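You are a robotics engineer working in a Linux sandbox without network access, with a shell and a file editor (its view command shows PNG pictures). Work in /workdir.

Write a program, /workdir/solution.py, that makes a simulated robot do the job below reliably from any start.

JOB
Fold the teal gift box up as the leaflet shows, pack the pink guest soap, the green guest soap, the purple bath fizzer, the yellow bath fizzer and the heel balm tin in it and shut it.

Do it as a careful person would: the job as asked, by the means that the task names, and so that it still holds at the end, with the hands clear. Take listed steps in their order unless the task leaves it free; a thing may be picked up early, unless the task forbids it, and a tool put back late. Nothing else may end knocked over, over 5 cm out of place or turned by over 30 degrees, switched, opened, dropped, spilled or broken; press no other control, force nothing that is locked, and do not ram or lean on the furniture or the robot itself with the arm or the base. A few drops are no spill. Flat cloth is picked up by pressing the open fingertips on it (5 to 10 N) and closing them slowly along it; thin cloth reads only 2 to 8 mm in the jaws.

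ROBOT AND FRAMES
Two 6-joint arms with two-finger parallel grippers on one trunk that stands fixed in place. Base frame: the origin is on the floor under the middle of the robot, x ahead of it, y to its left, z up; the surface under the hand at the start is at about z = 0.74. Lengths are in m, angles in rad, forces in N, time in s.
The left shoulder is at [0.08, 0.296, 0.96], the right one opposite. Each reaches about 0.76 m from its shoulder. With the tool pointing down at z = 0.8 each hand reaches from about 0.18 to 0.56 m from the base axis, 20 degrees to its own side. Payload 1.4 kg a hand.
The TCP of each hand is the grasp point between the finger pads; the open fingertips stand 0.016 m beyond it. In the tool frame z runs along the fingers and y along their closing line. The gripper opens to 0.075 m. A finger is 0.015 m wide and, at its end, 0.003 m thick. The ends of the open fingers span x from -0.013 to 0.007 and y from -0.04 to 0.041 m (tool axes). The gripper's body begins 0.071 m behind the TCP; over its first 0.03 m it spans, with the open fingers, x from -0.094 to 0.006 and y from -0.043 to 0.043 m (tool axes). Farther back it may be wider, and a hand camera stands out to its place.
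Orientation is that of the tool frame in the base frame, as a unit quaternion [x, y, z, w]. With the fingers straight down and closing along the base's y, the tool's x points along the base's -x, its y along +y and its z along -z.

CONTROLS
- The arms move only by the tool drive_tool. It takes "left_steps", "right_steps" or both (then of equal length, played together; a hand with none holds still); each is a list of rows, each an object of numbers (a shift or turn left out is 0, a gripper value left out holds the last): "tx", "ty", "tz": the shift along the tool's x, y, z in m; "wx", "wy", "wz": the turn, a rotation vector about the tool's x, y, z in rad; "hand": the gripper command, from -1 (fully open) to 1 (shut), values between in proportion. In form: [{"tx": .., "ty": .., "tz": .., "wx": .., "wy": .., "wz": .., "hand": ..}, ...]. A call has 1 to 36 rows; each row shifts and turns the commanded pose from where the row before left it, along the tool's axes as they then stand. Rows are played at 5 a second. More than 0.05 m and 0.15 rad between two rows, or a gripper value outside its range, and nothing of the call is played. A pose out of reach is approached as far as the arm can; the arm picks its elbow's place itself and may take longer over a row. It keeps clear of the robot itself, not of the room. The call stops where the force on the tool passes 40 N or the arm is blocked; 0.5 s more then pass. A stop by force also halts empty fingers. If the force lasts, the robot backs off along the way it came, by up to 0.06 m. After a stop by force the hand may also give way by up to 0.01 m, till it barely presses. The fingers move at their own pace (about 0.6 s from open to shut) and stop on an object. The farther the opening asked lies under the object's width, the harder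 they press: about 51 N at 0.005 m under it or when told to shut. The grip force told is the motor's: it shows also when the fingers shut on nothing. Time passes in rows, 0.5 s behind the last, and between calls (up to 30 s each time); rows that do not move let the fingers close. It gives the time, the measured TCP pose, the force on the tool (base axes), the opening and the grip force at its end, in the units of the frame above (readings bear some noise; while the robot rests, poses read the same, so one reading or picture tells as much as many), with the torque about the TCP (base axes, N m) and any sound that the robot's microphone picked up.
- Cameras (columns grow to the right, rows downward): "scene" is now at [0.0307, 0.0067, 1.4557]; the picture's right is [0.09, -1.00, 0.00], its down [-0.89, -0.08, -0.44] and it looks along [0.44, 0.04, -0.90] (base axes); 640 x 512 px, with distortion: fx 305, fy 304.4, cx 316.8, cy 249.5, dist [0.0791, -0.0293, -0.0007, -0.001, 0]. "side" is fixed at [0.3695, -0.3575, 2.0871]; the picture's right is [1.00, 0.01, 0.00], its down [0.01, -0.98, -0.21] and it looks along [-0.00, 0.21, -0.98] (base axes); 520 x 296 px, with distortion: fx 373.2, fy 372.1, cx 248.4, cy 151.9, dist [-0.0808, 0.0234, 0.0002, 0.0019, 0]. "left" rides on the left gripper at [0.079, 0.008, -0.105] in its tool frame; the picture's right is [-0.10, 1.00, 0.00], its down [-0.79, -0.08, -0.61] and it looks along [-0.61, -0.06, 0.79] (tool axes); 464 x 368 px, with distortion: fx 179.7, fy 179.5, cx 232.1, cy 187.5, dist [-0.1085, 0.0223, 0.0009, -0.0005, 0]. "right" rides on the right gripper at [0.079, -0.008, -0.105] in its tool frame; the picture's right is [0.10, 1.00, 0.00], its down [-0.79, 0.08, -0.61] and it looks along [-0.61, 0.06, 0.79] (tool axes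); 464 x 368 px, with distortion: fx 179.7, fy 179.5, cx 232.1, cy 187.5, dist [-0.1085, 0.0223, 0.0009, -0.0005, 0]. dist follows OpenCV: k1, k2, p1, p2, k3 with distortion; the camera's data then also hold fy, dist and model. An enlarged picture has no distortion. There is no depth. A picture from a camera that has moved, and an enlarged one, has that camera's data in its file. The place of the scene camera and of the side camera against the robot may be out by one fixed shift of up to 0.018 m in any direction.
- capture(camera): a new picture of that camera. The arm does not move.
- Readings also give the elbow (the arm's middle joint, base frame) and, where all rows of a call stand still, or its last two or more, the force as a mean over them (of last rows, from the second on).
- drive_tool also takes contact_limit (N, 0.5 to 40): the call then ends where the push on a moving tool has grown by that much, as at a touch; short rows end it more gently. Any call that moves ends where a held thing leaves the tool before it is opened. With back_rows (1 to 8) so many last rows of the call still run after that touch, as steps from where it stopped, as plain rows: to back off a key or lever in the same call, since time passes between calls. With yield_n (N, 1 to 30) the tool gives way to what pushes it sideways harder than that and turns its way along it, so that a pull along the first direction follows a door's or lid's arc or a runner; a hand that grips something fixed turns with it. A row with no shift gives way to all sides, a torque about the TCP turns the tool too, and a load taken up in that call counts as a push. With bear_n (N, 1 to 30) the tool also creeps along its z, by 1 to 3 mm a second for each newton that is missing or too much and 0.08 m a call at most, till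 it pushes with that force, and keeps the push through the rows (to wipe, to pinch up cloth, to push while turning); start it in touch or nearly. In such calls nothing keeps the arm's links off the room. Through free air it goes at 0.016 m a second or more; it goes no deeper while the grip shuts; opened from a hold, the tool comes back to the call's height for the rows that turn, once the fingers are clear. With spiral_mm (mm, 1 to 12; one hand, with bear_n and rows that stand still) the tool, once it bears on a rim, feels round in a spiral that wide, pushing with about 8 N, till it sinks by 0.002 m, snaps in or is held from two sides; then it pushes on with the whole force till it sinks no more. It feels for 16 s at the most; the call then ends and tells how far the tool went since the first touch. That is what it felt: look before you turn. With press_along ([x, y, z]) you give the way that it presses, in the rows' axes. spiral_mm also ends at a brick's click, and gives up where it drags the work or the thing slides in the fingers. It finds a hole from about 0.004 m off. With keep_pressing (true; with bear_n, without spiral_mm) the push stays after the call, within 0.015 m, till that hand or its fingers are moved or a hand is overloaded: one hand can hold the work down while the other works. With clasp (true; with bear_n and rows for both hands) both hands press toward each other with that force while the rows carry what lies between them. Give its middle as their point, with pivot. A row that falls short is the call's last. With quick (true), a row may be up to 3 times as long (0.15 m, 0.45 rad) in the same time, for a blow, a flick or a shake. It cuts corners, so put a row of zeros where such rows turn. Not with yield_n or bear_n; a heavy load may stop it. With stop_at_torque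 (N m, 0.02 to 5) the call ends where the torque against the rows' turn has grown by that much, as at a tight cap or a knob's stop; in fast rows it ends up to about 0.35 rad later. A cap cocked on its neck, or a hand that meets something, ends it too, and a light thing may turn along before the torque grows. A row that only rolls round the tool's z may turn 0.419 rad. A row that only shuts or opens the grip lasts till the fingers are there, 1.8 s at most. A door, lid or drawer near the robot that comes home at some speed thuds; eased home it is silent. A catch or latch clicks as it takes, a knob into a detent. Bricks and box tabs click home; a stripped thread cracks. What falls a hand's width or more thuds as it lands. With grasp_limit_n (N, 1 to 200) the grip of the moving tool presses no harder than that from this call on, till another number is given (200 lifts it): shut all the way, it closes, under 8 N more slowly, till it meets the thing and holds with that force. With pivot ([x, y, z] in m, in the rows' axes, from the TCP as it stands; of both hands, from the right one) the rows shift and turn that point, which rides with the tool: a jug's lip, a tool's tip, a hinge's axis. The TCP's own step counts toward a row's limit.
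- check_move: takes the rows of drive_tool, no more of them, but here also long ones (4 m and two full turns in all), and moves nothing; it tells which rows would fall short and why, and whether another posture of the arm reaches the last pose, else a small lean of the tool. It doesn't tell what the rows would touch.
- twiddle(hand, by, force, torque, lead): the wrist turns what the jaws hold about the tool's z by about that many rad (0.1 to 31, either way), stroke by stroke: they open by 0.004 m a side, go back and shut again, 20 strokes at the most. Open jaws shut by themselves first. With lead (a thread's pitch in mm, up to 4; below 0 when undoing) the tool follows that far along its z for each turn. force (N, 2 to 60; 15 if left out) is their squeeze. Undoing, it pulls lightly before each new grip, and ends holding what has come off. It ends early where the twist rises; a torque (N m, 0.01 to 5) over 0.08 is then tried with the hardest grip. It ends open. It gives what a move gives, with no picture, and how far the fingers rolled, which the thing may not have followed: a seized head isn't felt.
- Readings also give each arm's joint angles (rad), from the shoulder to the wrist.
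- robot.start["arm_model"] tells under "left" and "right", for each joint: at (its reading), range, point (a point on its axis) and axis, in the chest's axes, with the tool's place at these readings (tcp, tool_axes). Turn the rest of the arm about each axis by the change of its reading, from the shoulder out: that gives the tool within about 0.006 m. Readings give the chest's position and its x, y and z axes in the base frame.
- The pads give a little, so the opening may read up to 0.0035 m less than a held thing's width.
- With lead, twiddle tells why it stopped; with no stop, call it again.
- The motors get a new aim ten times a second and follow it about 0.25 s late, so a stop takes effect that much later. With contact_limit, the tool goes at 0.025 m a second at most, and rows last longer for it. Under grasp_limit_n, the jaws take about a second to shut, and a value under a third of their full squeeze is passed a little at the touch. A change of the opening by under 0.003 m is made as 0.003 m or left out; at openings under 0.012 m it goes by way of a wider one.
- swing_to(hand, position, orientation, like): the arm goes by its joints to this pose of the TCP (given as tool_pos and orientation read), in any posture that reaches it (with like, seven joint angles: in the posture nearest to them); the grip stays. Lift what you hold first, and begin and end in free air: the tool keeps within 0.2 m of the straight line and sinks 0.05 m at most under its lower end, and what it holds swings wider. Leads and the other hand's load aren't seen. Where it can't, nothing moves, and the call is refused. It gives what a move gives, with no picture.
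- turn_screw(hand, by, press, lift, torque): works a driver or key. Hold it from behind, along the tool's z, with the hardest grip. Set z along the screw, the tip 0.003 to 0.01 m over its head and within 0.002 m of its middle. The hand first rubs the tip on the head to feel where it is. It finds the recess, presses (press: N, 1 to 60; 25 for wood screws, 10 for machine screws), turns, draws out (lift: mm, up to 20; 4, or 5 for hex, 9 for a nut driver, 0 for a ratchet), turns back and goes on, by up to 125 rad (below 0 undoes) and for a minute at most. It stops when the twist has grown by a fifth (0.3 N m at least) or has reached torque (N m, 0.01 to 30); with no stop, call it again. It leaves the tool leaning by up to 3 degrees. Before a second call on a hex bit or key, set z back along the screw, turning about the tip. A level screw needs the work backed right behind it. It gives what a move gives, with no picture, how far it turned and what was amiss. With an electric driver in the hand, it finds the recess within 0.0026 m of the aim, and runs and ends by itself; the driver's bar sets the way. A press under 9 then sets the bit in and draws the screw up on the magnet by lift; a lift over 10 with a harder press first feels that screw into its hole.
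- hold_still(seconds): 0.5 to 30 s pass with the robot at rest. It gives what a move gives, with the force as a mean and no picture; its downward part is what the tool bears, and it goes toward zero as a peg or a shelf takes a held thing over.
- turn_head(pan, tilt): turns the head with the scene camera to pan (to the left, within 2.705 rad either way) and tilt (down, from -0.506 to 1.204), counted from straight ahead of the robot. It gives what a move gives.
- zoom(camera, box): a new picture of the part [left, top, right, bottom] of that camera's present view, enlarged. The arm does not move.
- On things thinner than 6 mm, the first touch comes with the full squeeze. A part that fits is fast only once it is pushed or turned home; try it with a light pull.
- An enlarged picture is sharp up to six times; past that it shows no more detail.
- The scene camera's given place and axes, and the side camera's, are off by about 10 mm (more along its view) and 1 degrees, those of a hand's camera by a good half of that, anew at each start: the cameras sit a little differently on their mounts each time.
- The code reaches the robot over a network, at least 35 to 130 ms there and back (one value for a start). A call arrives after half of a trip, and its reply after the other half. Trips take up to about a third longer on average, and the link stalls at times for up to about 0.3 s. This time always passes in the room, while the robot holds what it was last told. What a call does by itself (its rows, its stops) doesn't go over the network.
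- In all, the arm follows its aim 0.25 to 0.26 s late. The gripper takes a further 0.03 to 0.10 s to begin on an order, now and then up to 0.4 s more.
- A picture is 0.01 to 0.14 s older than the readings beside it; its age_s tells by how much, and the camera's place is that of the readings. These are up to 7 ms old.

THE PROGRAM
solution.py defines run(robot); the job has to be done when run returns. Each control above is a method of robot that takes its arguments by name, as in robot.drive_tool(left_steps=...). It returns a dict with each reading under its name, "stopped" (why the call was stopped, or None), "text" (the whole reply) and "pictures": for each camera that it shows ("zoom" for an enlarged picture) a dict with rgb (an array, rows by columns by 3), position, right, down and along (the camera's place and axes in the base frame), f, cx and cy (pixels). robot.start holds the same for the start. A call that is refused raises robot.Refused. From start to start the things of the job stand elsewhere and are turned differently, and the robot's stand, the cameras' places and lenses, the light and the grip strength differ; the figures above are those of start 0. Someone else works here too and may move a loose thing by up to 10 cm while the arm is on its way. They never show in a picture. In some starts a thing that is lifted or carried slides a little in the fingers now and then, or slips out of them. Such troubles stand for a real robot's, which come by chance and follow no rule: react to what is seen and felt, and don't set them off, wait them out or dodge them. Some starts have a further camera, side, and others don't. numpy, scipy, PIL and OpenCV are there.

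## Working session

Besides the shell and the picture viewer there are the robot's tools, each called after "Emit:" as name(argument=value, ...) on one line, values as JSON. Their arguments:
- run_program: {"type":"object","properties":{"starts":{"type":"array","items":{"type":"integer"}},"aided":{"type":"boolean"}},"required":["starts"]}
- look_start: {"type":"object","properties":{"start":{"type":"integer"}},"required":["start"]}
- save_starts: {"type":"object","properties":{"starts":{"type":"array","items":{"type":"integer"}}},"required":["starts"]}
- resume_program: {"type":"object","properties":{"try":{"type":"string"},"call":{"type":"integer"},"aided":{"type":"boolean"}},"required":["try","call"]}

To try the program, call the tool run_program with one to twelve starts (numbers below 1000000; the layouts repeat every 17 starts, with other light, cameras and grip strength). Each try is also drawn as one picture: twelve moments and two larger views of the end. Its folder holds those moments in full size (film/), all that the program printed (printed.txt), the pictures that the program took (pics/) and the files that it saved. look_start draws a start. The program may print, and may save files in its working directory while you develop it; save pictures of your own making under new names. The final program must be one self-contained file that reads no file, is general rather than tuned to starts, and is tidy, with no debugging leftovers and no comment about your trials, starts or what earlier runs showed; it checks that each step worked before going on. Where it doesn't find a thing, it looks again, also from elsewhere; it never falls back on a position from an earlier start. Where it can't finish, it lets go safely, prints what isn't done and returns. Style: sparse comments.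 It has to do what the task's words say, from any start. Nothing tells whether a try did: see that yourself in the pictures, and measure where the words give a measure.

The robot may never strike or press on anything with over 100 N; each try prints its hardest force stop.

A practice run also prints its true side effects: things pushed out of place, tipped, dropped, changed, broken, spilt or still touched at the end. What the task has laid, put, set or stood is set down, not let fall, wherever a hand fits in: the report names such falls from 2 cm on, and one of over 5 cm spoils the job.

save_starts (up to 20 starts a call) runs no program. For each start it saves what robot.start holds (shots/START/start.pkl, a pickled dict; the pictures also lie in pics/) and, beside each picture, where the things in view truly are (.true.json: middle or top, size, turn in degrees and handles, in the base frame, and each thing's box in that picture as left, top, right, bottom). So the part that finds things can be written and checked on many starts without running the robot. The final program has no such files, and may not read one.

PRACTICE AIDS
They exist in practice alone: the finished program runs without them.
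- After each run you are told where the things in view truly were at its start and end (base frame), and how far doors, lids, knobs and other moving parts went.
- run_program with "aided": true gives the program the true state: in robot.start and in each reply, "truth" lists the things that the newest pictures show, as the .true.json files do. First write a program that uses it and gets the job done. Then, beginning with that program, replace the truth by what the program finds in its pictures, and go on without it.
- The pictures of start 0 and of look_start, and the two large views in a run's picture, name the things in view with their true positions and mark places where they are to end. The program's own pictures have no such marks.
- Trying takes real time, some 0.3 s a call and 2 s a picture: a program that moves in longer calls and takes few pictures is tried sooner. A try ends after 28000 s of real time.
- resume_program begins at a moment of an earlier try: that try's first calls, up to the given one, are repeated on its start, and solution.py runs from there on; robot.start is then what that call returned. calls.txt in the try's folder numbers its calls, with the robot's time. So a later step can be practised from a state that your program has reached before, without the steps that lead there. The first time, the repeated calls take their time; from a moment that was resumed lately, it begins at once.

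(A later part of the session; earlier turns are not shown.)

```bash
cd /workdir; echo ---1; sed -n '/MARK 2/,/MARK 3/p' runs/090_start1/trace.txt | grep -v "approach" | cut -c1-150; grep -n -i "stop\|force" runs/090_start1/trace.txt | cut -c1-260
```

```text
---1
MARK 2 67 t 96.9
#72 lift  r -120,-42,4 e=-1,-2,2 F=3,-0,20 w=56.6/0  
#73 lift  r -114,-45,8 e=5,-5,5 F=-1,0,-0 w=50.1/0 [430,-321,-2 t0]  stops so far: 1, the hardest at 40 N | stopped in row 2 (right hand): the force o
#74 release  r -122,-42,67 e=-7,2,-6 F=1,1,-3 w=66.1/0  stops so far: 1, the hardest at 40 N
#75 look zoom   
   fit 436,-321,-2 moved[ 2.9 -1.3  0.3] err[-0.2 -0.4  0.3] mis=0.000 d=0.3 ns0
#81 lift  r -121,-41,4 e=-1,-1,2 F=2,-1,21 w=56.6/0  stops so far: 1, the hardest at 40 N
#82 lift  r -120,-40,5 e=-1,0,2 F=-3,0,21 w=47.3/15 [428,-322,-2 t0]  stops so far: 1, the hardest at 40 N
#83 lift  r -111,-39,24 e=0,1,1 F=-6,0,21 w=46.5/14 [428,-321,-2 t0] ns=50 stops so far: 1, the hardest at 40 N
#84 lift  r -125,-42,71 e=-5,-2,-3 F=-0,-0,-3 w=57.7/0 [428,-322,-2 t0] ns=18 stops so far: 1, the hardest at 40 N
#85 look zoom   
   fit 434,-321,-2 moved[-1.6 -0.2 -0. ] err[0.1 0.4 0.3] mis=0.000 d=0.3 ns19
#90 wedge  r -120,-40,5 e=-3,-0,3 F=0,-0,1 w=62.4/0  stops so far: 2, the hardest at 40 N | stopped in row 3 (right hand): the force on the tool passe
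#91 release  r -124,-40,67 e=-3,1,-3 F=0,0,-2 w=74.5/0 [429,-322,-2 t0]  stops so far: 2, the hardest at 40 N
#92 look zoom   
   fit 435,-321,-2 moved[ 0.6 -0.2 -0. ] err[-0.3  0.3  0.3] mis=0.000 d=0.3 ns19
#97 wedge  r -120,-40,5 e=-3,-0,2 F=-1,2,8 w=62.4/0  stops so far: 2, the hardest at 40 N
#98 wedge  r -118,-41,5 e=-1,-1,2 F=-1,1,6 w=46.2/8 [427,-322,-2 t0]  stops so far: 2, the hardest at 40 N
#99 wedge  r -107,-39,23 e=-0,1,0 F=-2,-0,18 w=43.7/10 ns=70 stops so far: 2, the hardest at 40 N
#100 wedge  r -118,-40,72 e=-3,-0,-2 F=0,0,-2 w=62.4/0 [428,-322,-2 t0] ns=36 stops so far: 2, the hardest at 40 N
#101 look zoom   
   fit 434,-321,-2 moved[-1.3  0.   0.1] err[-0.6  0.3  0.4] mis=0.000 d=0.3 ns37
#105 bend_over  r -124,-41,23 e=1,-1,0 F=-0,0,-0 w=28.6/0  stops so far: 2, the hardest at 40 N
#106 bend_over  r -91,-42,41 e=8,-2,3 F=-1,0,0 w=2.2/22 [439,-324,-2 t0] ns=74 stops so far: 2, the hardest at 40 N
#107 bend_over  r -58,-42,32 e=11,-2,3 F=-2,-1,12 w=2.2/23 ns=127 stops so far: 2, the hardest at 40 N
#108 bend_over  r -51,-41,26 e=3,-1,16 F=0,-0,25 w=3.9/24 nbe=-3 nfe=-3 ns=138 stops so far: 2, the hardest at 40 N
#109 bend_over hold_still  nbe=-5 nfe=-5 stops so far: 2, the hardest at 40 N
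#110 bend_over  r -81,-42,87 e=-2,-2,-0 F=2,1,-2 w=30.5/0 [427,-323,-2 t0] nbe=-1 nfe=-1 ns=80 stops so far: 2, the hardest at 40 N
#111 look zoom   
   fit 433,-323,-2 moved[-0.6 -1.7 -0.5] err[-0.2 -0.3 -0.1] mis=0.000 d=0.3 ns81
#117 slide  r -94,-40,27 e=-0,0,1 F=-1,-0,0 w=2.5/28 [427,-324,-3 t0] ns=85 stops so far: 2, the hardest at 40 N
#118 slide  r -99,-42,90 e=-0,-2,-1 F=1,-0,-2 w=30.5/0 [406,-209,-1 t0] ns=80 stops so far: 2, the hardest at 40 N
#119 look zoom   
   fit 413,-208,-1 moved[ 3.4 -5.1 -0.6] err[-0.2  0.4  0.9] mis=0.000 d=0.3 ns80
#123 bend_over  r -97,-40,39 e=1,0,2 F=-0,0,1 w=19.3/0  stops so far: 2, the hardest at 40 N
#124 bend_over  r -98,-40,38 e=2,-0,1 F=0,0,3 w=2.5/27 [408,-209,-1 t0] ns=78 stops so far: 2, the hardest at 40 N
#125 bend_over  r -66,-40,29 e=2,-0,0 F=-0,-0,9 w=2.5/27 [408,-208,0 t0] ns=130 stops so far: 2, the hardest at 40 N
#126 bend_over  r -62,-41,25 e=-9,-1,15 F=-1,0,25 w=3.4/25 nbe=-4 nfe=-3 ns=138 stops so far: 2, the hardest at 40 N
#127 bend_over hold_still   stops so far: 2, the hardest at 40 N
#128 bend_over  r -83,-40,85 e=-3,-0,-2 F=0,-1,-1 w=29.7/0 [406,-210,-1 t0] nbe=-1 nfe=-1 ns=82 stops so far: 2, the hardest at 40 N
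#129 look zoom   
   fit 413,-208,-1 moved[ 0.4 -0.5 -0.6] err[0.2 0.9 0.3] mis=0.000 d=0.2 ns81
#135 slide  r -94,-41,27 e=-0,-1,1 F=0,0,1 w=2.5/28 [407,-210,-1 t0] ns=84 stops so far: 2, the hardest at 40 N
#136 slide  r -99,-42,90 e=1,-2,-1 F=0,-1,-1 w=30.5/0 [391,-204,-7 t0] ns=82 stops so far: 2, the hardest at 40 N
#137 look zoom   
   fit 398,-203,-7 moved[7.9 0.1 0.1] err[-0.6 -0.5  0.6] mis=0.000 d=0.3 ns81
#143 lift  r 123,-19,4 e=4,1,2 F=-1,-0,19 w=57.1/0  stops so far: 2, the hardest at 40 N
#144 lift  r 119,-19,3 e=1,1,1 F=4,-0,19 w=45.1/6 [389,-204,-7 t0]  stops so far: 2, the hardest at 40 N
#145 lift  r 102,-20,21 e=-6,-0,-5 F=2,2,22 w=44.8/16 fs=56 stops so far: 2, the hardest at 40 N
#146 lift  r 118,-23,70 e=-3,-3,-4 F=-3,-0,-1 w=57.7/0 [387,-205,-7 t0] fs=24 stops so far: 2, the hardest at 40 N
#147 look zoom   
   fit 394,-203,-7 moved[-3.4 -0.3  0.2] err[-0.   0.6  0.7] mis=0.000 d=0.3 ns80 fs19/24
#152 wedge  r 117,-19,4 e=0,1,2 F=1,0,5 w=62.4/0  stops so far: 2, the hardest at 40 N
#153 wedge  r 117,-21,7 e=0,-1,4 F=-1,-0,4 w=38.6/7 fs=29 stops so far: 2, the hardest at 40 N
#154 wedge  r 100,-21,23 e=-3,-1,1 F=-4,1,23 w=38.4/13 fs=86 stops so far: 2, the hardest at 40 N
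#155 wedge  r 110,-20,71 e=-1,-0,-3 F=4,1,-0 w=63.0/0 [378,-206,-6 t0] fs=45 stops so far: 2, the hardest at 40 N
#156 look zoom   
   fit 384,-204,-6 moved[-9.7 -2.1  0.7] err[-0.9  0.6  0.5] mis=0.000 d=0.3 ns81 fs24/45
#162 wedge  r 116,-20,4 e=0,0,2 F=2,1,3 w=59.9/0  stops so far: 2, the hardest at 40 N
#163 wedge  r 113,-21,4 e=-3,-1,2 F=-1,-0,3 w=31.1/2 [381,-206,-6 t0] fs=48 stops so far: 2, the hardest at 40 N
#164 wedge  r 81,-25,7 e=-20,-5,-11 F=-8,3,29 w=12.6/11 [366,-209,-5 t0] fs=125 ns=80 stops so far: 2, the hardest at 40 N
#165 wedge  r 105,-21,70 e=-2,-1,-4 F=0,0,-2 w=61.3/0 [367,-211,-4 t0] fs=68 stops so far: 2, the hardest at 40 N
#166 look zoom   
   fit 374,-209,-4 moved[-9.3 -5.6  1.6] err[0.3 0.9 0.1] mis=0.000 d=0.3 ns79 fs68
#172 bend_over  r 106,-20,38 e=0,-0,3 F=-2,-1,-0 w=22.1/0  stops so far: 2, the hardest at 40 N
#173 bend_over  r 100,-20,41 e=2,-0,3 F=3,1,1 w=2.2/24 [370,-212,-4 t0] fs=80 stops so far: 2, the hardest at 40 N
#174 bend_over  r 66,-20,30 e=1,0,2 F=-0,1,10 w=2.2/23 [369,-212,-4 t0] fs=136 stops so far: 2, the hardest at 40 N
#175 bend_over  r 60,-19,20 e=6,1,10 F=-2,-0,26 w=2.8/25 fbe=-7 ffe=-7 fs=140 stops so far: 2, the hardest at 40 N
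#176 bend_over hold_still  [370,-212,-4 t0] fbe=-14 ffe=-14 fs=143 stops so far: 2, the hardest at 40 N
#177 bend_over  r 80,-22,84 e=1,-2,-4 F=3,-0,-1 w=30.5/0 [369,-213,-3 t0] fbe=-1 ffe=-1 fs=84 stops so far: 2, the hardest at 40 N
#178 look zoom   
   fit 375,-212,-3 moved[ 1.2 -3.2  0.9] err[-0.8 -0.4  0. ] mis=0.000 d=0.3 ns79 fs83
#179  hold_still   stops so far: 2, the hardest at 40 N
MARK 3 179 t 298.1
93:#73 lift  r -114,-45,8 e=5,-5,5 F=-1,0,-0 w=50.1/0 [430,-321,-2 t0]  stops so far: 1, the hardest at 40 N | stopped in row 2 (right hand): the force on the tool passed its limit at 40 N (the readings are from after the stop); the commanded
94:#74 release  r -122,-42,67 e=-7,2,-6 F=1,1,-3 w=66.1/0  stops so far: 1, the hardest at 40 N
97:#76 approach  r -129,-38,69 e=-5,2,-5 F=1,1,0 w=57.1/0  stops so far: 1, the hardest at 40 N
99:#78 approach  r -126,-38,11 e=-7,2,-3 F=1,-0,1 w=57.1/0  stops so far: 1, the hardest at 40 N
101:#80 approach  r -120,-40,13 e=-0,-0,-1 F=-1,0,0 w=57.1/0  stops so far: 1, the hardest at 40 N
102:#81 lift  r -121,-41,4 e=-1,-1,2 F=2,-1,21 w=56.6/0  stops so far: 1, the hardest at 40 N
103:#82 lift  r -120,-40,5 e=-1,0,2 F=-3,0,21 w=47.3/15 [428,-322,-2 t0]  stops so far: 1, the hardest at 40 N
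104:#83 lift  r -111,-39,24 e=0,1,1 F=-6,0,21 w=46.5/14 [428,-321,-2 t0] ns=50 stops so far: 1, the hardest at 40 N
105:#84 lift  r -125,-42,71 e=-5,-2,-3 F=-0,-0,-3 w=57.7/0 [428,-322,-2 t0] ns=18 stops so far: 1, the hardest at 40 N
108:#86 approach  r -123,-42,73 e=-2,-2,-1 F=1,-1,-0 w=66.6/0  stops so far: 1, the hardest at 40 N
110:#88 approach  r -114,-41,15 e=3,-1,0 F=0,-0,1 w=66.6/0  stops so far: 1, the hardest at 40 N
111:#89 approach  r -118,-40,14 e=-1,-0,-1 F=-0,-0,-2 w=66.6/0  stops so far: 1, the hardest at 40 N
112:#90 wedge  r -120,-40,5 e=-3,-0,3 F=0,-0,1 w=62.4/0  stops so far: 2, the hardest at 40 N | stopped in row 3 (right hand): the force on the tool passed its limit at 40 N (the readings are from after the stop); the commanded
113:#91 release  r -124,-40,67 e=-3,1,-3 F=0,0,-2 w=74.5/0 [429,-322,-2 t0]  stops so far: 2, the hardest at 40 N
116:#93 approach  r -123,-39,72 e=-2,1,-3 F=0,-0,-2 w=66.4/0  stops so far: 2, the hardest at 40 N
118:#95 approach  r -116,-40,16 e=1,-0,2 F=-1,-0,3 w=66.4/0  stops so far: 2, the hardest at 40 N
120:#97 wedge  r -120,-40,5 e=-3,-0,2 F=-1,2,8 w=62.4/0  stops so far: 2, the hardest at 40 N
121:#98 wedge  r -118,-41,5 e=-1,-1,2 F=-1,1,6 w=46.2/8 [427,-322,-2 t0]  stops so far: 2, the hardest at 40 N
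122:#99 wedge  r -107,-39,23 e=-0,1,0 F=-2,-0,18 w=43.7/10 ns=70 stops so far: 2, the hardest at 40 N
123:#100 wedge  r -118,-40,72 e=-3,-0,-2 F=0,0,-2 w=62.4/0 [428,-322,-2 t0] ns=36 stops so far: 2, the hardest at 40 N
126:#102 approach  r -135,-41,82 e=-2,-1,1 F=1,0,-2 w=28.6/0  stops so far: 2, the hardest at 40 N
128:#104 approach  r -129,-41,42 e=1,-1,0 F=2,1,0 w=28.6/0  stops so far: 2, the hardest at 40 N
129:#105 bend_over  r -124,-41,23 e=1,-1,0 F=-0,0,-0 w=28.6/0  stops so far: 2, the hardest at 40 N
130:#106 bend_over  r -91,-42,41 e=8,-2,3 F=-1,0,0 w=2.2/22 [439,-324,-2 t0] ns=74 stops so far: 2, the hardest at 40 N
131:#107 bend_over  r -58,-42,32 e=11,-2,3 F=-2,-1,12 w=2.2/23 ns=127 stops so far: 2, the hardest at 40 N
132:#108 bend_over  r -51,-41,26 e=3,-1,16 F=0,-0,25 w=3.9/24 nbe=-3 nfe=-3 ns=138 stops so far: 2, the hardest at 40 N
133:#109 bend_over hold_still  nbe=-5 nfe=-5 stops so far: 2, the hardest at 40 N
134:#110 bend_over  r -81,-42,87 e=-2,-2,-0 F=2,1,-2 w=30.5/0 [427,-323,-2 t0] nbe=-1 nfe=-1 ns=80 stops so far: 2, the hardest at 40 N
137:#112 approach  r -102,-40,91 e=-2,-0,0 F=1,0,-0 w=30.5/0  stops so far: 2, the hardest at 40 N
139:#114 approach  r -99,-41,64 e=-2,-1,2 F=1,-0,1 w=30.5/0  stops so far: 2, the hardest at 40 N
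140:#115 approach  r -99,-41,60 e=-2,-1,-1 F=-0,0,-2 w=30.5/0  stops so far: 2, the hardest at 40 N
141:#116 approach  r -98,-40,61 e=-1,0,-0 F=1,1,-2 w=30.5/0  stops so far: 2, the hardest at 40 N
142:#117 slide  r -94,-40,27 e=-0,0,1 F=-1,-0,0 w=2.5/28 [427,-324,-3 t0] ns=85 stops so far: 2, the hardest at 40 N
143:#118 slide  r -99,-42,90 e=-0,-2,-1 F=1,-0,-2 w=30.5/0 [406,-209,-1 t0] ns=80 stops so far: 2, the hardest at 40 N
146:#120 approach  r -104,-40,96 e=2,-0,-1 F=-0,0,-0 w=19.3/0  stops so far: 2, the hardest at 40 N
148:#122 approach  r -101,-41,57 e=1,-1,1 F=-1,-1,1 w=19.3/0  stops so far: 2, the hardest at 40 N
149:#123 bend_over  r -97,-40,39 e=1,0,2 F=-0,0,1 w=19.3/0  stops so far: 2, the hardest at 40 N
150:#124 bend_over  r -98,-40,38 e=2,-0,1 F=0,0,3 w=2.5/27 [408,-209,-1 t0] ns=78 stops so far: 2, the hardest at 40 N
151:#125 bend_over  r -66,-40,29 e=2,-0,0 F=-0,-0,9 w=2.5/27 [408,-208,0 t0] ns=130 stops so far: 2, the hardest at 40 N
152:#126 bend_over  r -62,-41,25 e=-9,-1,15 F=-1,0,25 w=3.4/25 nbe=-4 nfe=-3 ns=138 stops so far: 2, the hardest at 40 N
153:#127 bend_over hold_still   stops so far: 2, the hardest at 40 N
154:#128 bend_over  r -83,-40,85 e=-3,-0,-2 F=0,-1,-1 w=29.7/0 [406,-210,-1 t0] nbe=-1 nfe=-1 ns=82 stops so far: 2, the hardest at 40 N
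157:#130 approach  r -101,-41,91 e=-1,-1,0 F=2,1,0 w=29.7/0  stops so far: 2, the hardest at 40 N
159:#132 approach  r -96,-39,64 e=1,1,3 F=-1,-1,2 w=29.7/0  stops so far: 2, the hardest at 40 N
160:#133 approach  r -98,-41,61 e=-1,-1,-0 F=-2,-0,-1 w=29.7/0  stops so far: 2, the hardest at 40 N
161:#134 approach  r -95,-40,63 e=2,0,2 F=0,1,1 w=29.7/0  stops so far: 2, the hardest at 40 N
162:#135 slide  r -94,-41,27 e=-0,-1,1 F=0,0,1 w=2.5/28 [407,-210,-1 t0] ns=84 stops so far: 2, the hardest at 40 N
163:#136 slide  r -99,-42,90 e=1,-2,-1 F=0,-1,-1 w=30.5/0 [391,-204,-7 t0] ns=82 stops so far: 2, the hardest at 40 N
166:#138 approach  r 124,-23,77 e=0,-3,3 F=-5,-2,0 w=57.4/0  stops so far: 2, the hardest at 40 N
168:#140 approach  r 123,-22,19 e=3,-2,5 F=1,1,0 w=57.4/0  stops so far: 2, the hardest at 40 N
169:#141 approach  r 119,-22,12 e=-1,-2,-2 F=-0,-0,0 w=57.4/0  stops so far: 2, the hardest at 40 N
170:#142 approach  r 120,-20,14 e=-0,-0,-0 F=-1,-1,0 w=57.4/0  stops so far: 2, the hardest at 40 N
171:#143 lift  r 123,-19,4 e=4,1,2 F=-1,-0,19 w=57.1/0  stops so far: 2, the hardest at 40 N
172:#144 lift  r 119,-19,3 e=1,1,1 F=4,-0,19 w=45.1/6 [389,-204,-7 t0]  stops so far: 2, the hardest at 40 N
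173:#145 lift  r 102,-20,21 e=-6,-0,-5 F=2,2,22 w=44.8/16 fs=56 stops so far: 2, the hardest at 40 N
174:#146 lift  r 118,-23,70 e=-3,-3,-4 F=-3,-0,-1 w=57.7/0 [387,-205,-7 t0] fs=24 stops so far: 2, the hardest at 40 N
177:#148 approach  r 121,-20,78 e=0,-0,3 F=-5,-2,0 w=66.6/0  stops so far: 2, the hardest at 40 N
179:#150 approach  r 119,-19,19 e=2,1,4 F=1,-0,2 w=66.6/0  stops so far: 2, the hardest at 40 N
180:#151 approach  r 117,-21,15 e=-0,-1,1 F=-1,-1,-1 w=66.6/0  stops so far: 2, the hardest at 40 N
181:#152 wedge  r 117,-19,4 e=0,1,2 F=1,0,5 w=62.4/0  stops so far: 2, the hardest at 40 N
182:#153 wedge  r 117,-21,7 e=0,-1,4 F=-1,-0,4 w=38.6/7 fs=29 stops so far: 2, the hardest at 40 N
183:#154 wedge  r 100,-21,23 e=-3,-1,1 F=-4,1,23 w=38.4/13 fs=86 stops so far: 2, the hardest at 40 N
184:#155 wedge  r 110,-20,71 e=-1,-0,-3 F=4,1,-0 w=63.0/0 [378,-206,-6 t0] fs=45 stops so far: 2, the hardest at 40 N
187:#157 approach  r 121,-22,79 e=1,-2,5 F=-0,0,0 w=63.0/0  stops so far: 2, the hardest at 40 N
189:#159 approach  r 117,-21,19 e=1,-1,4 F=0,0,1 w=63.0/0  stops so far: 2, the hardest at 40 N
190:#160 approach  r 117,-20,16 e=0,0,2 F=-1,-1,0 w=63.0/0  stops so far: 2, the hardest at 40 N
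191:#161 approach  r 117,-20,16 e=1,-0,1 F=3,-0,-1 w=63.0/0  stops so far: 2, the hardest at 40 N
192:#162 wedge  r 116,-20,4 e=0,0,2 F=2,1,3 w=59.9/0  stops so far: 2, the hardest at 40 N
193:#163 wedge  r 113,-21,4 e=-3,-1,2 F=-1,-0,3 w=31.1/2 [381,-206,-6 t0] fs=48 stops so far: 2, the hardest at 40 N
194:#164 wedge  r 81,-25,7 e=-20,-5,-11 F=-8,3,29 w=12.6/11 [366,-209,-5 t0] fs=125 ns=80 stops so far: 2, the hardest at 40 N
195:#165 wedge  r 105,-21,70 e=-2,-1,-4 F=0,0,-2 w=61.3/0 [367,-211,-4 t0] fs=68 stops so far: 2, the hardest at 40 N
198:#167 approach  r 115,-20,97 e=1,-0,3 F=-1,-0,0 w=22.1/0  stops so far: 2, the hardest at 40 N
200:#169 approach  r 112,-21,60 e=2,-1,5 F=1,-1,0 w=22.1/0  stops so far: 2, the hardest at 40 N
201:#170 approach  r 110,-23,55 e=-0,-3,0 F=-6,-1,-0 w=22.1/0  stops so far: 2, the hardest at 40 N
202:#171 approach  r 109,-21,54 e=-1,-1,-1 F=-1,-0,-1 w=22.1/0  stops so far: 2, the hardest at 40 N
203:#172 bend_over  r 106,-20,38 e=0,-0,3 F=-2,-1,-0 w=22.1/0  stops so far: 2, the hardest at 40 N
204:#173 bend_over  r 100,-20,41 e=2,-0,3 F=3,1,1 w=2.2/24 [370,-212,-4 t0] fs=80 stops so far: 2, the hardest at 40 N
205:#174 bend_over  r 66,-20,30 e=1,0,2 F=-0,1,10 w=2.2/23 [369,-212,-4 t0] fs=136 stops so far: 2, the hardest at 40 N
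206:#175 bend_over  r 60,-19,20 e=6,1,10 F=-2,-0,26 w=2.8/25 fbe=-7 ffe=-7 fs=140 stops so far: 2, the hardest at 40 N
207:#176 bend_over hold_still  [370,-212,-4 t0] fbe=-14 ffe=-14 fs=143 stops so far: 2, the hardest at 40 N
208:#177 bend_over  r 80,-22,84 e=1,-2,-4 F=3,-0,-1 w=30.5/0 [369,-213,-3 t0] fbe=-1 ffe=-1 fs=84 stops so far: 2, the hardest at 40 N
< truncated lines 157-338 >
...so far: 2, the hardest at 40 N
462:#405 approach  r 96,-18,60 e=-1,2,-1 F=5,2,-0 w=30.2/0  stops so far: 2, the hardest at 40 N
463:#406 approach  r 97,-19,62 e=0,1,0 F=5,0,-1 w=30.2/0  stops so far: 2, the hardest at 40 N
464:#407 slide  r 94,-20,29 e=-0,0,3 F=-0,-0,0 w=2.5/28 [380,-162,6 t4]  stops so far: 2, the hardest at 40 N
465:#408 slide  r 102,-20,96 e=3,0,4 F=-3,-2,-1 w=30.5/0 [396,-92,0 t0]  stops so far: 2, the hardest at 40 N
468:#410  hold_still   stops so far: 2, the hardest at 40 N
470:#411 approach  l -31,77,80 e=-1,-1,3 F=0,0,1 w=30.5/0  stops so far: 2, the hardest at 40 N
473:#414 approach  l -31,78,77 e=-1,0,-0 F=-2,3,-1 w=30.5/0  stops so far: 2, the hardest at 40 N
474:#415 hold_front  l -29,75,37 e=1,-3,5 F=1,-1,9 w=9.0/44 [396,-96,0 t0] inner=92 stops so far: 2, the hardest at 40 N
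475:#416 approach  r -27,-333,82 e=-2,-3,2 F=-3,2,0 w=30.5/0  stops so far: 2, the hardest at 40 N
477:#418 approach  r -26,-318,57 e=-1,-3,3 F=-1,-1,-1 w=30.5/0  stops so far: 2, the hardest at 40 N
478:#419 approach  r -26,-317,54 e=-1,-2,-0 F=3,-3,-2 w=30.5/0  stops so far: 2, the hardest at 40 N
479:#420 approach  r -26,-315,54 e=-1,-1,-0 F=-1,1,-0 w=30.5/0  stops so far: 2, the hardest at 40 N
480:#421 lift_lid  r -25,-301,26 e=-0,-2,1 F=-1,-0,0 w=2.5/23 flap=61 stops so far: 2, the hardest at 40 N
481:#422 lift_lid  r -26,-146,217 e=-1,0,2 F=-5,-4,-2 w=2.5/22 [396,-95,0 t0] lid=12 flap=42 stops so far: 2, the hardest at 40 N
482:#423 lift_lid hold_still   stops so far: 2, the hardest at 40 N
483:#424 lift_lid  r -26,-268,170 e=-1,-0,-4 F=-1,-0,-1 w=30.5/0 lid=-0 flap=59 stops so far: 2, the hardest at 40 N
486:#426 approach  r -18,-319,172 e=2,-4,2 F=0,0,0 w=0.0/37  stops so far: 2, the hardest at 40 N
488:#428 approach  r -20,-316,170 e=0,-1,0 F=-1,-1,-1 w=0.0/37  stops so far: 2, the hardest at 40 N
489:#429 approach  r -21,-316,170 e=-1,-1,-0 F=-3,2,-2 w=0.0/37  stops so far: 2, the hardest at 40 N
490:#430 get_behind  r 3,-266,46 e=3,0,4 F=-5,1,1 w=0.0/37  stops so far: 2, the hardest at 40 N
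491:#431 push_back_up  r -2,-50,183 e=-2,4,3 F=0,-2,0 w=0.0/37 lid=14 stops so far: 2, the hardest at 40 N
492:#432 push_back_up hold_still   stops so far: 2, the hardest at 40 N
493:#433 push_back_up  r -19,-315,167 e=1,-0,-3 F=5,-3,1 w=0.0/37  stops so far: 2, the hardest at 40 N
496:#435 release  l -45,81,93 e=-2,2,-4 F=-0,1,-1 w=24.9/0 lid=0 stops so far: 2, the hardest at 40 N
497:#436 release  r -22,-317,232 e=-1,3,-0 F=2,-0,-1 w=16.0/0  stops so far: 2, the hardest at 40 N
498:#437  hold_still   stops so far: 2, the hardest at 40 N
500:#438 find_treats  l -100,446,202 e=-3,1,2 F=-0,-0,0 w=30.0/0 back=41 stops so far: 2, the hardest at 40 N
504:#441 pick  l -16,186,71 e=0,0,3 F=0,0,1 w=61.9/0  stops so far: 2, the hardest at 40 N
505:#442 pick  l -17,185,68 e=-1,-0,-1 F=1,-1,-1 w=61.9/0  stops so far: 2, the hardest at 40 N
506:#443 pick hold_still   stops so far: 2, the hardest at 40 N
508:#445 pick  l -15,183,35 e=0,-2,5 F=0,0,2 w=61.9/0  stops so far: 2, the hardest at 40 N
509:#446 pick  l -18,185,30 e=-3,-0,-1 F=2,-1,-2 w=61.9/0  stops so far: 2, the hardest at 40 N
510:#447 pick  l -15,183,31 e=-0,-1,1 F=-1,-0,-0 w=61.9/0  stops so far: 2, the hardest at 40 N
511:#448 pick  l -15,182,11 e=0,-2,3 F=-1,0,1 w=41.2/14  stops so far: 2, the hardest at 40 N
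512:#449 put  l 47,-25,80 e=-3,1,2 F=-6,9,-1 w=41.2/14  stops so far: 2, the hardest at 40 N
513:#450 put  l 48,-26,37 e=-2,-0,2 F=-0,1,1 w=41.2/14  stops so far: 2, the hardest at 40 N
514:#451 put  l 48,-26,35 e=-2,0,-1 F=1,-0,-1 w=41.2/14  stops so far: 2, the hardest at 40 N
515:#452 put  l 49,-26,36 e=-1,0,0 F=-1,2,-0 w=41.2/14  stops so far: 2, the hardest at 40 N
516:#453 put  l 50,-25,10 e=-0,1,3 F=1,-2,1 w=41.2/14  stops so far: 2, the hardest at 40 N
517:#454 put  l 49,-24,85 e=-1,2,-2 F=-2,1,-2 w=50.1/0  stops so far: 2, the hardest at 40 N
518:#455 find_treats  l -99,440,197 e=-1,-4,-3 F=-0,-0,-1 w=30.2/0  stops so far: 2, the hardest at 40 N
522:#458 pick  l 144,225,72 e=-1,-0,3 F=0,1,0 w=60.2/0  stops so far: 2, the hardest at 40 N
523:#459 pick  l 144,224,68 e=-2,-1,-1 F=5,-2,-0 w=60.2/0  stops so far: 2, the hardest at 40 N
524:#460 pick  l 145,225,67 e=-1,-0,-1 F=1,-1,-1 w=60.2/0  stops so far: 2, the hardest at 40 N
525:#461 pick hold_still   stops so far: 2, the hardest at 40 N
527:#463 pick  l 150,222,35 e=1,-2,5 F=6,-2,-0 w=60.2/0  stops so far: 2, the hardest at 40 N
528:#464 pick  l 148,224,28 e=-1,0,-2 F=3,-1,0 w=60.2/0  stops so far: 2, the hardest at 40 N
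529:#465 pick  l 148,224,29 e=-1,-0,-2 F=0,-0,-1 w=60.2/0  stops so far: 2, the hardest at 40 N
530:#466 pick  l 149,224,11 e=0,-0,2 F=-1,0,1 w=38.9/13  stops so far: 2, the hardest at 40 N
531:#467 put  l 2,-35,79 e=2,1,2 F=-5,7,-1 w=38.9/14  stops so far: 2, the hardest at 40 N
532:#468 put  l -0,-35,35 e=-0,1,-0 F=5,-6,-0 w=38.9/14  stops so far: 2, the hardest at 40 N
533:#469 put  l -1,-36,10 e=-1,-0,3 F=0,-0,1 w=38.9/14  stops so far: 2, the hardest at 40 N
534:#470 put  l -2,-32,81 e=-2,4,-6 F=-1,1,-1 w=47.9/0  stops so far: 2, the hardest at 40 N
535:#471 find_treats  l -98,441,199 e=0,-3,-1 F=-4,0,-2 w=30.0/0  stops so far: 2, the hardest at 40 N
539:#474 pick  l 58,143,73 e=-4,-1,5 F=1,0,2 w=59.9/0  stops so far: 2, the hardest at 40 N
540:#475 pick  l 60,144,66 e=-2,1,-2 F=5,-3,-1 w=59.9/0  stops so far: 2, the hardest at 40 N
541:#476 pick  l 60,144,66 e=-1,0,-2 F=1,-1,1 w=59.9/0  stops so far: 2, the hardest at 40 N
542:#477 pick hold_still   stops so far: 2, the hardest at 40 N
544:#479 pick  l 62,142,33 e=-0,-1,3 F=1,1,1 w=59.9/0  stops so far: 2, the hardest at 40 N
545:#480 pick  l 61,143,28 e=-1,0,-3 F=1,-0,-1 w=59.9/0  stops so far: 2, the hardest at 40 N
546:#481 pick  l 62,143,28 e=-1,0,-3 F=1,-1,1 w=59.9/0  stops so far: 2, the hardest at 40 N
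547:#482 pick  l 63,143,9 e=0,0,0 F=-1,0,1 w=38.9/14  stops so far: 2, the hardest at 40 N
548:#483 put  l -50,-29,81 e=-0,-3,3 F=-5,8,-1 w=38.9/14  stops so far: 2, the hardest at 40 N
549:#484 put  l -51,-29,39 e=-1,-3,4 F=1,-1,1 w=38.9/13  stops so far: 2, the hardest at 40 N
550:#485 put  l -51,-26,34 e=-1,0,-1 F=-4,7,0 w=38.9/14  stops so far: 2, the hardest at 40 N
551:#486 put  l -50,-26,35 e=0,0,-0 F=1,-1,0 w=38.9/14  stops so far: 2, the hardest at 40 N
552:#487 put  l -49,-28,10 e=1,-2,3 F=-0,0,-0 w=38.9/14  stops so far: 2, the hardest at 40 N
553:#488 put  l -52,-25,85 e=-2,1,-2 F=-3,4,-1 w=47.9/0  stops so far: 2, the hardest at 40 N
554:#489 find_treats  l -102,442,201 e=-3,-2,1 F=-1,-1,0 w=29.7/0  stops so far: 2, the hardest at 40 N
558:#492 pick  l 64,225,71 e=0,-1,2 F=-3,1,1 w=55.7/0  stops so far: 2, the hardest at 40 N
559:#493 pick  l 64,227,68 e=0,1,-1 F=4,-2,-1 w=55.7/0  stops so far: 2, the hardest at 40 N
560:#494 pick hold_still   stops so far: 2, the hardest at 40 N
562:#496 pick  l 68,225,35 e=1,-2,5 F=0,0,0 w=55.7/0  stops so far: 2, the hardest at 40 N
563:#497 pick  l 66,227,32 e=-1,0,1 F=3,-1,-2 w=55.7/0  stops so far: 2, the hardest at 40 N
564:#498 pick  l 66,226,31 e=-1,-1,1 F=1,-0,0 w=55.7/0  stops so far: 2, the hardest at 40 N
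565:#499 pick  l 66,227,9 e=-1,0,1 F=-1,1,1 w=35.6/15  stops so far: 2, the hardest at 40 N
566:#500 put  l 33,29,75 e=-3,-0,-2 F=-5,6,-1 w=35.6/14  stops so far: 2, the hardest at 40 N
567:#501 put  l 34,30,37 e=-2,1,2 F=-5,6,0 w=35.6/14  stops so far: 2, the hardest at 40 N
568:#502 put  l 35,28,35 e=-1,-1,-1 F=-0,1,-1 w=35.6/14  stops so far: 2, the hardest at 40 N
569:#503 put  l 36,27,10 e=-0,-2,2 F=-0,1,1 w=35.6/15  stops so far: 2, the hardest at 40 N
570:#504 put  l 35,29,84 e=-1,0,-3 F=2,-2,-0 w=43.7/0  stops so far: 2, the hardest at 40 N
571:#505 find_treats  l -103,443,198 e=-4,-0,-2 F=-3,-1,-2 w=29.7/0  stops so far: 2, the hardest at 40 N
575:#508 look  r -109,-484,191 e=-0,2,1 F=2,-3,1 w=30.0/0  stops so far: 2, the hardest at 40 N
578:#510 pick  l 144,140,72 e=-1,-0,3 F=7,-4,-1 w=55.7/0  stops so far: 2, the hardest at 40 N
579:#511 pick  l 143,141,67 e=-1,-0,-1 F=7,-4,0 w=55.7/0  stops so far: 2, the hardest at 40 N
580:#512 pick  l 143,141,64 e=-2,0,-4 F=2,-1,-0 w=55.7/0  stops so far: 2, the hardest at 40 N
581:#513 pick hold_still   stops so far: 2, the hardest at 40 N
583:#515 pick  l 149,138,37 e=0,-3,6 F=-5,4,1 w=55.7/0  stops so far: 2, the hardest at 40 N
584:#516 pick  l 145,141,28 e=-3,-0,-3 F=-9,5,1 w=55.7/0  stops so far: 2, the hardest at 40 N
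585:#517 pick  l 147,140,30 e=-1,-1,-1 F=1,-0,0 w=55.7/0  stops so far: 2, the hardest at 40 N
586:#518 pick  l 149,141,10 e=0,-0,1 F=-0,-0,1 w=35.6/15  stops so far: 2, the hardest at 40 N
587:#519 put  l -39,31,72 e=-3,2,-6 F=3,-2,0 w=35.6/15  stops so far: 2, the hardest at 40 N
588:#520 put  l -36,29,37 e=0,-0,2 F=3,-3,-0 w=35.6/15  stops so far: 2, the hardest at 40 N
589:#521 put  l -38,28,36 e=-2,-1,1 F=-2,3,-1 w=35.6/15  stops so far: 2, the hardest at 40 N
590:#522 put  l -36,29,35 e=-0,0,-0 F=-4,6,-0 w=35.6/15  stops so far: 2, the hardest at 40 N
591:#523 put  l -36,27,11 e=-0,-2,3 F=0,-1,-0 w=35.6/15  stops so far: 2, the hardest at 40 N
592:#524 put  l -35,29,84 e=1,0,-3 F=3,-5,-1 w=43.7/0  stops so far: 2, the hardest at 40 N
593:#525 find_treats  l -100,443,199 e=-2,-1,-1 F=-0,-0,-1 w=29.7/0  stops so far: 2, the hardest at 40 N
595:#527  hold_still   stops so far: 2, the hardest at 40 N
597:#528 approach  l -10,138,65 e=-0,-1,-2 F=-1,1,1 w=0.0/42  stops so far: 2, the hardest at 40 N
601:#531 look  l -97,444,199 e=1,-1,-1 F=2,0,-0 w=30.0/0  stops so far: 2, the hardest at 40 N
609:#536 approach  l -9,139,68 e=1,1,1 F=-1,1,2 w=0.0/42  stops so far: 2, the hardest at 40 N
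610:#537 approach  l -12,101,45 e=-2,1,1 F=-1,1,2 w=0.0/42  stops so far: 2, the hardest at 40 N
611:#538 approach  l -10,100,44 e=0,-0,0 F=1,-1,-0 w=0.0/42  stops so far: 2, the hardest at 40 N
612:#539 bring_lid_over  l -12,86,46 e=-2,1,2 F=0,2,1 w=0.0/42 [396,-96,0 t0]  stops so far: 2, the hardest at 40 N
613:#540 approach  r -22,-316,173 e=-2,-1,3 F=1,-1,2 w=0.0/42  stops so far: 2, the hardest at 40 N
617:#543 look  r -111,-485,191 e=-0,1,1 F=0,-1,1 w=30.0/0  stops so far: 2, the hardest at 40 N
623:#547 approach  r -19,-316,175 e=1,-1,5 F=0,-0,1 w=0.0/41  stops so far: 2, the hardest at 40 N
624:#548 approach  r -20,-316,171 e=0,-1,1 F=3,-2,1 w=0.0/41  stops so far: 2, the hardest at 40 N
625:#549 get_behind  r -4,-247,90 e=-4,1,-3 F=4,-3,-1 w=0.0/41  stops so far: 2, the hardest at 40 N
626:#550 bring_lid_over  r -2,-140,177 e=-2,3,-1 F=-3,2,-1 w=0.0/42 lid=3 stops so far: 2, the hardest at 40 N
627:#551 bring_lid_over  r -1,-75,184 e=-1,3,-1 F=-1,-1,0 w=0.0/42 lid=6 stops so far: 2, the hardest at 40 N
628:#552 bring_lid_over  r -1,-42,172 e=-1,1,-0 F=-2,-1,1 w=0.0/42 lid=20 stops so far: 2, the hardest at 40 N
629:#553 bring_lid_over  r -1,-17,154 e=-1,0,2 F=-3,-0,2 w=0.0/41 [396,-96,1 t0] lid=34 stops so far: 2, the hardest at 40 N
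630:#554 bring_lid_over  r -1,3,119 e=-1,-2,2 F=-2,-1,1 w=0.0/42 lid=53 top=88 stops so far: 2, the hardest at 40 N
633:#556 bring_lid_over  l -9,126,51 e=1,1,-4 F=1,-1,-2 w=0.0/42  stops so far: 2, the hardest at 40 N
634:#557 tuck_flap  l -14,55,153 e=-4,0,-0 F=-1,1,0 w=48.7/0 back=90 stops so far: 2, the hardest at 40 N
635:#558 tuck_flap  l -10,53,153 e=-0,-2,-0 F=2,-0,1 w=48.7/0 flap=61 stops so far: 2, the hardest at 40 N
636:#559 tuck_flap  l -11,54,152 e=-1,-1,-1 F=1,1,0 w=48.7/0  stops so far: 2, the hardest at 40 N
637:#560 tuck_flap  l -11,52,141 e=-1,1,1 F=1,1,2 w=48.7/0 lid=56 flap=74 stops so far: 2, the hardest at 40 N
638:#561 tuck_flap  r 0,-85,43 e=0,0,1 F=2,-2,0 w=0.0/42 fbe=90 nbe=90 stops so far: 2, the hardest at 40 N
639:#562 tuck_flap  l -11,43,124 e=-1,-4,6 F=-4,5,1 w=48.7/0 r 0,-85,43 e=0,0,1 F=0,-3,0 w=0.0/41 lid=58 flap=98 stops so far: 2, the hardest at 40 N
640:#563 tuck_flap  l -11,37,109 e=-1,-5,6 F=-2,4,0 w=49.0/1 r -0,-85,43 e=-0,0,1 F=1,-2,-0 w=0.0/42 lid=62 flap=115 stops so far: 2, the hardest at 40 N
641:#564 tuck_flap  l -11,38,103 e=-1,-5,6 F=2,0,3 w=49.0/1 lid=65 flap=117 stops so far: 2, the hardest at 40 N
642:#565 tuck_flap  l -11,40,92 e=-1,-5,3 F=1,0,3 w=49.0/1 lid=68 flap=115 stops so far: 2, the hardest at 40 N
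643:#566 tuck_flap  l -11,41,79 e=-1,-5,4 F=0,2,3 w=49.0/1 lid=73 stops so far: 2, the hardest at 40 N
644:#567 tuck_flap  l -11,44,65 e=-1,-2,1 F=-1,2,3 w=49.0/2 lid=81 flap=113 stops so far: 2, the hardest at 40 N
645:#568 tuck_flap  l -9,49,68 e=1,-10,4 F=3,-4,2 w=72.0/0 r -1,-87,43 e=-1,-1,1 F=-2,0,1 w=0.0/42 [396,-87,0 t0] back=87 flap=92 stops so far: 2, the hardest at 40 N
646:#569 tuck_flap  l -10,253,141 e=-0,-2,-2 F=-0,-0,-0 w=72.0/0 r -1,-278,103 e=-1,2,3 F=-1,1,0 w=0.0/42 [395,-83,0 t0]  stops so far: 2, the hardest at 40 N
649:#571 approach  r -0,39,116 e=-0,1,7 F=-0,-1,1 w=0.0/42  stops so far: 2, the hardest at 40 N
651:#573 approach  r -2,45,92 e=-2,-0,7 F=-2,-2,1 w=0.0/41  stops so far: 2, the hardest at 40 N
652:#574 approach  r -1,45,85 e=-1,-0,-0 F=4,2,0 w=0.0/42  stops so far: 2, the hardest at 40 N
653:#575 press_lid  r -1,46,76 e=-1,1,6 F=-2,-1,2 w=0.0/41 lid=84 stops so far: 2, the hardest at 40 N
654:#576 press_lid  r 0,43,59 e=0,-2,-3 F=-6,-2,1 w=0.0/42 lid=92 flap=88 stops so far: 2, the hardest at 40 N
655:#577 press_lid  r -1,45,56 e=-1,-0,-1 F=0,1,1 w=0.0/41  stops so far: 2, the hardest at 40 N
656:#578 press_lid  r -1,43,56 e=-1,-2,-1 F=3,2,-1 w=0.0/41 lid=93 stops so far: 2, the hardest at 40 N
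657:#579 press_lid hold_still   stops so far: 2, the hardest at 40 N
658:#580 press_lid  r -3,42,89 e=-3,-3,-1 F=-1,-0,-1 w=0.0/42  stops so far: 2, the hardest at 40 N
659:#581 press_lid  r -100,-498,191 e=0,2,1 F=-1,1,-1 w=30.0/0  stops so far: 2, the hardest at 40 N
662:#583  hold_still   stops so far: 2, the hardest at 40 N
664:#584 find_tray  l -106,428,199 e=-2,-2,-1 F=-1,-1,-1 w=30.5/0  stops so far: 2, the hardest at 40 N
666:#586 approach  l -0,127,68 e=-0,-2,1 F=-1,1,1 w=69.7/0  stops so far: 2, the hardest at 40 N
668:#588 approach  l -2,97,34 e=-2,-2,1 F=-1,2,1 w=69.7/0  stops so far: 2, the hardest at 40 N
669:#589 approach  l 0,98,33 e=0,-1,0 F=1,0,-2 w=69.7/0  stops so far: 2, the hardest at 40 N
670:#590 push_box  l 0,137,90 e=0,-0,-2 F=2,-2,-0 w=69.7/0 [396,-166,0 t0]  stops so far: 2, the hardest at 40 N
673:#592 slide_tray  l -6,337,32 e=1,-2,2 F=-0,0,2 w=23.8/0  stops so far: 2, the hardest at 40 N
674:#593 slide_tray  l -8,337,29 e=-1,-1,-1 F=-1,-0,-0 w=23.8/0  stops so far: 2, the hardest at 40 N
675:#594 slide_tray  l -10,337,29 e=-2,-1,-1 F=-2,1,0 w=23.8/0  stops so far: 2, the hardest at 40 N
676:#595 slide_tray  l -7,337,9 e=1,-2,4 F=-1,0,2 w=2.5/34  stops so far: 2, the hardest at 40 N
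677:#596 slide_tray  l 49,269,60 e=-1,1,-5 F=-0,-0,-2 w=24.4/0  stops so far: 2, the hardest at 40 N
678:#597 find_tray  l -102,515,197 e=-3,-1,-3 F=0,-0,-0 w=30.5/0  stops so far: 2, the hardest at 40 N
680:#599  hold_still   stops so far: 2, the hardest at 40 N
```

```bash
cd /workdir; cat src/30_view.py src/50_things.py
```

```text
class View:
    """A picture and the camera that took it."""

    def __init__(self, picture, balance=1.0):
        self.rgb = np.float32(np.asarray(picture['rgb']) * balance)
        self.f, self.cx, self.cy = picture['f'], picture['cx'], picture['cy']
        self.fy = picture.get('fy', self.f)
        self.dist = np.array(picture.get('dist', np.zeros(5)), float)
        u, _, vt = np.linalg.svd(np.c_[picture['right'], picture['down'], picture['along']])
        self.given = np.array(picture['position'], float), u @ vt
        self.shift(np.zeros(6))

    def shift(self, d):
        self.moved = np.array(d)
        self.p, self.R = self.given[0] + d[:3], turn(d[3:]) @ self.given[1]

    def project(self, P):
        d = (np.atleast_2d(P) - self.p) @ self.R
        z = np.maximum(d[:, 2], 1e-3)
        x, y = d[:, 0] / z, d[:, 1] / z
        r2 = x * x + y * y
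        k1, k2, p1, p2, _ = self.dist
        k = 1 + k1 * r2 + k2 * r2 * r2
        u = self.cx + self.f * (x * k + 2 * p1 * x * y + p2 * (r2 + 2 * x * x))
        v = self.cy + self.fy * (y * k + p1 * (r2 + 2 * y * y) + 2 * p2 * x * y)
        h, w = self.rgb.shape[:2]
        return np.c_[u, v], (d[:, 2] > 0.02) & (r2 < 4) & (u > 2) & (v > 2) & (u < w - 3) & (v < h - 3)


def blueness(rgb):
    """About 0.35 on teal, 0 on grey and -0.23 on wood."""
    return (rgb[..., 2] - rgb[..., 0]) / (rgb[..., 2] + rgb[..., 0] + 10)


def is_teal(rgb):
    return (blueness(rgb) > 0.16) & (rgb[..., 1] > 1.2 * rgb[..., 0])


def is_wood(rgb):
    red, green, blue = np.moveaxis(rgb, -1, 0)
    return (abs(blueness(rgb) + 0.26) < 0.16) & (abs(green - blue - 0.68 * (red - blue)) < 0.42 * (red - blue))


def opened(mask, size):
    return cv2.morphologyEx(np.uint8(mask), cv2.MORPH_OPEN, np.ones((size, size), np.uint8))


def sample(image, uv):
    return map_coordinates(image, [uv[..., 1], uv[..., 0]], order=1, cval=0)


def fingertips(view):
    """Pixels of the two open fingertips in an enlarged hand picture, or None."""
    light = cv2.GaussianBlur(view.rgb.max(2), (0, 0), 1.0)
    h, w = light.shape
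    dark = np.percentile(light, 8)
    rough = opened(light < dark + 0.35 * (np.median(light[:h // 4]) - dark), 5)
    tips = []
    for left in (0, w // 2):
        n, labels, stats, _ = cv2.connectedComponentsWithStats(rough[:, left:left + w // 2])
        if n < 2:
            return None
        rows, cols = np.nonzero(labels == 1 + stats[1:, cv2.CC_STAT_AREA].argmax())
        top = rows.min()
        if not 12 < top < h - 20:
            return None
        u = cols[rows < top + 3].mean() + left
        v = np.arange(top - 10, top + 8, 0.25)
        line = sample(light, np.c_[np.full(len(v), u), v])
        tips.append([u, v[np.argmax(line < (line[:12].mean() + line[-12:].mean()) / 2)]])
    return np.array(tips)


TRAY = np.array([250.0, 170.0])


class Treat(NamedTuple):
    """Something to pack: its size, its colour (hue, leeway, least saturation), its place in the box, and how far
    the hand leans to reach there."""
    name: str
    width: float
    length: float
    colour: tuple
    place: tuple
    lean: float


TREATS = (Treat('heel balm tin', 42, 42, None, (50, -26), 25),
          Treat('purple bath fizzer', 40, 40, (265, 25, 0.18), (0, -36), 18),
          Treat('yellow bath fizzer', 40, 40, (52, 10, 0.5), (-50, -26), 15),
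          Treat('green guest soap', 36, 54, (90, 28, 0.18), (36, 29), 20),
          Treat('pink guest soap', 36, 54, (342, 24, 0.14), (-36, 29), 15))


class TopView:
    """A picture laid out on a level plane over the table: rows go along x, columns along y."""

    def __init__(self, view, pitch, height=0, low=(100, -750), high=(800, 550)):
        self.pitch, self.low = pitch, np.array(low, float)
        x, y = np.meshgrid(*(np.arange(a, b, pitch) for a, b in zip(low, high)), indexing='ij')
        self.points = np.dstack([x, y])
        uv, seen = view.project(ROOM.world(np.c_[x.ravel(), y.ravel(), np.full(x.size, height)]))
        uv[~seen] = -9
        self.rgb = cv2.remap(view.rgb, np.float32(uv).reshape(*x.shape, 2), None, cv2.INTER_LINEAR)

    def stencil(self, outlines, yaw, radius):
        n = int(radius / self.pitch)
        mask = np.zeros((2 * n + 1, 2 * n + 1), np.float32)
        for outline in outlines:
            cells = np.asarray(outline) @ about(EZ, yaw)[:2, :2].T / self.pitch + n
            cv2.fillPoly(mask, [np.rint(cells[:, ::-1] * 16).astype(np.int32)], 1, shift=4)
        return mask

    def best_place(self, evidence, stencil, yaws, allowed=True):
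        """The frame at which the stencil covers most of the evidence, and how much that is."""
        found = []
        for yaw in yaws:
            score = cv2.filter2D(np.float32(evidence), -1, stencil(yaw), borderType=cv2.BORDER_CONSTANT) * allowed
            found.append((Frame(*self.points.reshape(-1, 2)[score.argmax()], yaw), score.max()))
        return max(found, key=lambda f: f[1])


def oblong(size):
    return np.array([(1, 1), (1, -1), (-1, -1), (-1, 1)]) * size / 2


def spot_box(view, angles):
    top = TopView(view, 4)
    outlines = [(np.array(PANELS[name][3]) @ R.T[:2] + t)[:, :2] for name, (R, t) in fold(angles).items()]
    frame, score = top.best_place(1.0 * is_teal(top.rgb) - is_wood(top.rgb),
                                  lambda yaw: top.stencil(outlines, yaw, 350), range(-60, 61, 3))
    return frame if score > 0.6 * top.stencil(outlines, 0, 350).sum() else None


def find_tin(view, low, high, least):
    """The tin's lid is a pale label with dark print, in a darker ring."""
    top = TopView(view, 1, 21, low, high)
    light = np.log(top.rgb.min(2) + 8)
    x, y = np.mgrid[-22:23, -22:23]
    radius, sector = np.hypot(x, y), np.degrees(np.arctan2(y, x)) % 360 // 45

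    def mean(inner, outer, part=True):
        kernel = np.float32((radius >= inner) & (radius <= outer) & part)
        return cv2.filter2D(light, -1, kernel / kernel.sum())

    label = np.array([mean(13.5, 16.5, sector == k) for k in range(8)])
    ring = np.array([mean(18, 20.5, sector == k) for k in range(8)])
    score = np.minimum(label - ring, 0.5).mean(0) - label.std(0) + 2 * np.minimum(label.mean(0) - mean(0, 10), 0.08)
    cell = np.unravel_index(score.argmax(), score.shape)
    return Frame(*top.points[cell]) if score[cell] > least else None


def find_treat(view, treat, near, reach):
    """Where the treat lies, if that is within reach of the given place; its bearing is that of its length."""
    if treat.colour is None:
        return find_tin(view, near - reach - 22, near + reach + 22, 0.42 if reach > 30 else 0.25)
    low = near - reach - 35
    top = TopView(view, 1, 13, low, near + reach + 35)
    hue, saturation, value = cv2.split(cv2.cvtColor(cv2.blur(top.rgb, (3, 3)) / 255, cv2.COLOR_RGB2HSV))
    wanted, leeway, least = treat.colour
    mask = opened((abs((hue - wanted + 180) % 360 - 180) < leeway) & (saturation > least) & (value > 0.15), 5)
    found = []
    for contour in cv2.findContours(mask, cv2.RETR_EXTERNAL, cv2.CHAIN_APPROX_NONE)[0]:
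        middle, size, yaw = cv2.minAreaRect(np.float32(contour[:, 0, ::-1] + top.low))
        excess = np.sort(size) - (treat.width, treat.length)
        if excess.min() > -6 and excess.max() < 20:
            yaw = (yaw + 90 * (size[1] > size[0]) + 90) % 180 - 90
            found.append((value[int(middle[0] - low[0]), int(middle[1] - low[1])], *middle, yaw))
    return Frame(*max(found)[1:]) if found else None


def find_tray(view, near):
    top = TopView(view, 2, 6, near - 240, near + 240)
    pale = np.where(is_wood(top.rgb) | is_teal(top.rgb), -1, 1) * top.rgb.any(2)

    def stencil(yaw):
        return 2 * top.stencil([oblong(TRAY)], yaw, 180) - top.stencil([oblong(TRAY + 30)], yaw, 180)

    allowed = np.linalg.norm(top.points - near, axis=2) < 130
    frame, _ = top.best_place(pale, stencil, range(-88, 90, 4), allowed)
    frame, score = top.best_place(pale, stencil, frame.yaw + np.arange(-2, 2.1, 0.5), allowed)
    return frame if score > 0.8 * abs(stencil(0)).sum() else None


class FreeTable(TopView):
    """Where the table is bare but for the box and the tray."""

    def __init__(self, view, box, tray):
        super().__init__(view, 4)
        smooth = cv2.blur(self.rgb, (3, 3))
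        covered = np.zeros(smooth.shape[:2], np.uint8)
        for frame, outline in [(box, panel[3]) for panel in PANELS.values()] + [(tray, oblong(TRAY))]:
            corners = ROOM.local(frame.world(np.c_[outline, np.zeros(len(outline))]))
            cells = [np.int32(self.cell(corner)[::-1]) for corner in corners]
            cv2.fillPoly(covered, [np.array(cells)], 1)
            cv2.polylines(covered, [np.array(cells)], True, 1, 7)
        self.blocked = opened(~(is_wood(smooth) & (blueness(smooth) < -0.17)) & (covered == 0), 4)
        self.room = self.pitch * cv2.distanceTransform(1 - self.blocked, cv2.DIST_L2, 5)

    def cell(self, point):
        cell = np.rint((np.array(point[:2]) - self.low) / self.pitch).astype(int)
        return tuple(np.clip(cell, 0, np.array(self.rgb.shape[:2]) - 1))

    def place_for_tray(self, tray, least_y):
        """A place for the tray at least so far left, with room for the hand at its left rim, and easy to reach."""
        stencil = self.stencil([oblong(TRAY + (20, 70)) + (0, 25)], tray.yaw, 210)
        overlap = cv2.filter2D(np.float32(self.blocked), -1, stencil)
        cost = overlap + np.linalg.norm(self.points - (min(tray.at[0], 470), least_y), axis=2)
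        cost[self.points[..., 1] < least_y] = np.inf
        return Frame(*self.points.reshape(-1, 2)[cost.argmin()], tray.yaw)
```

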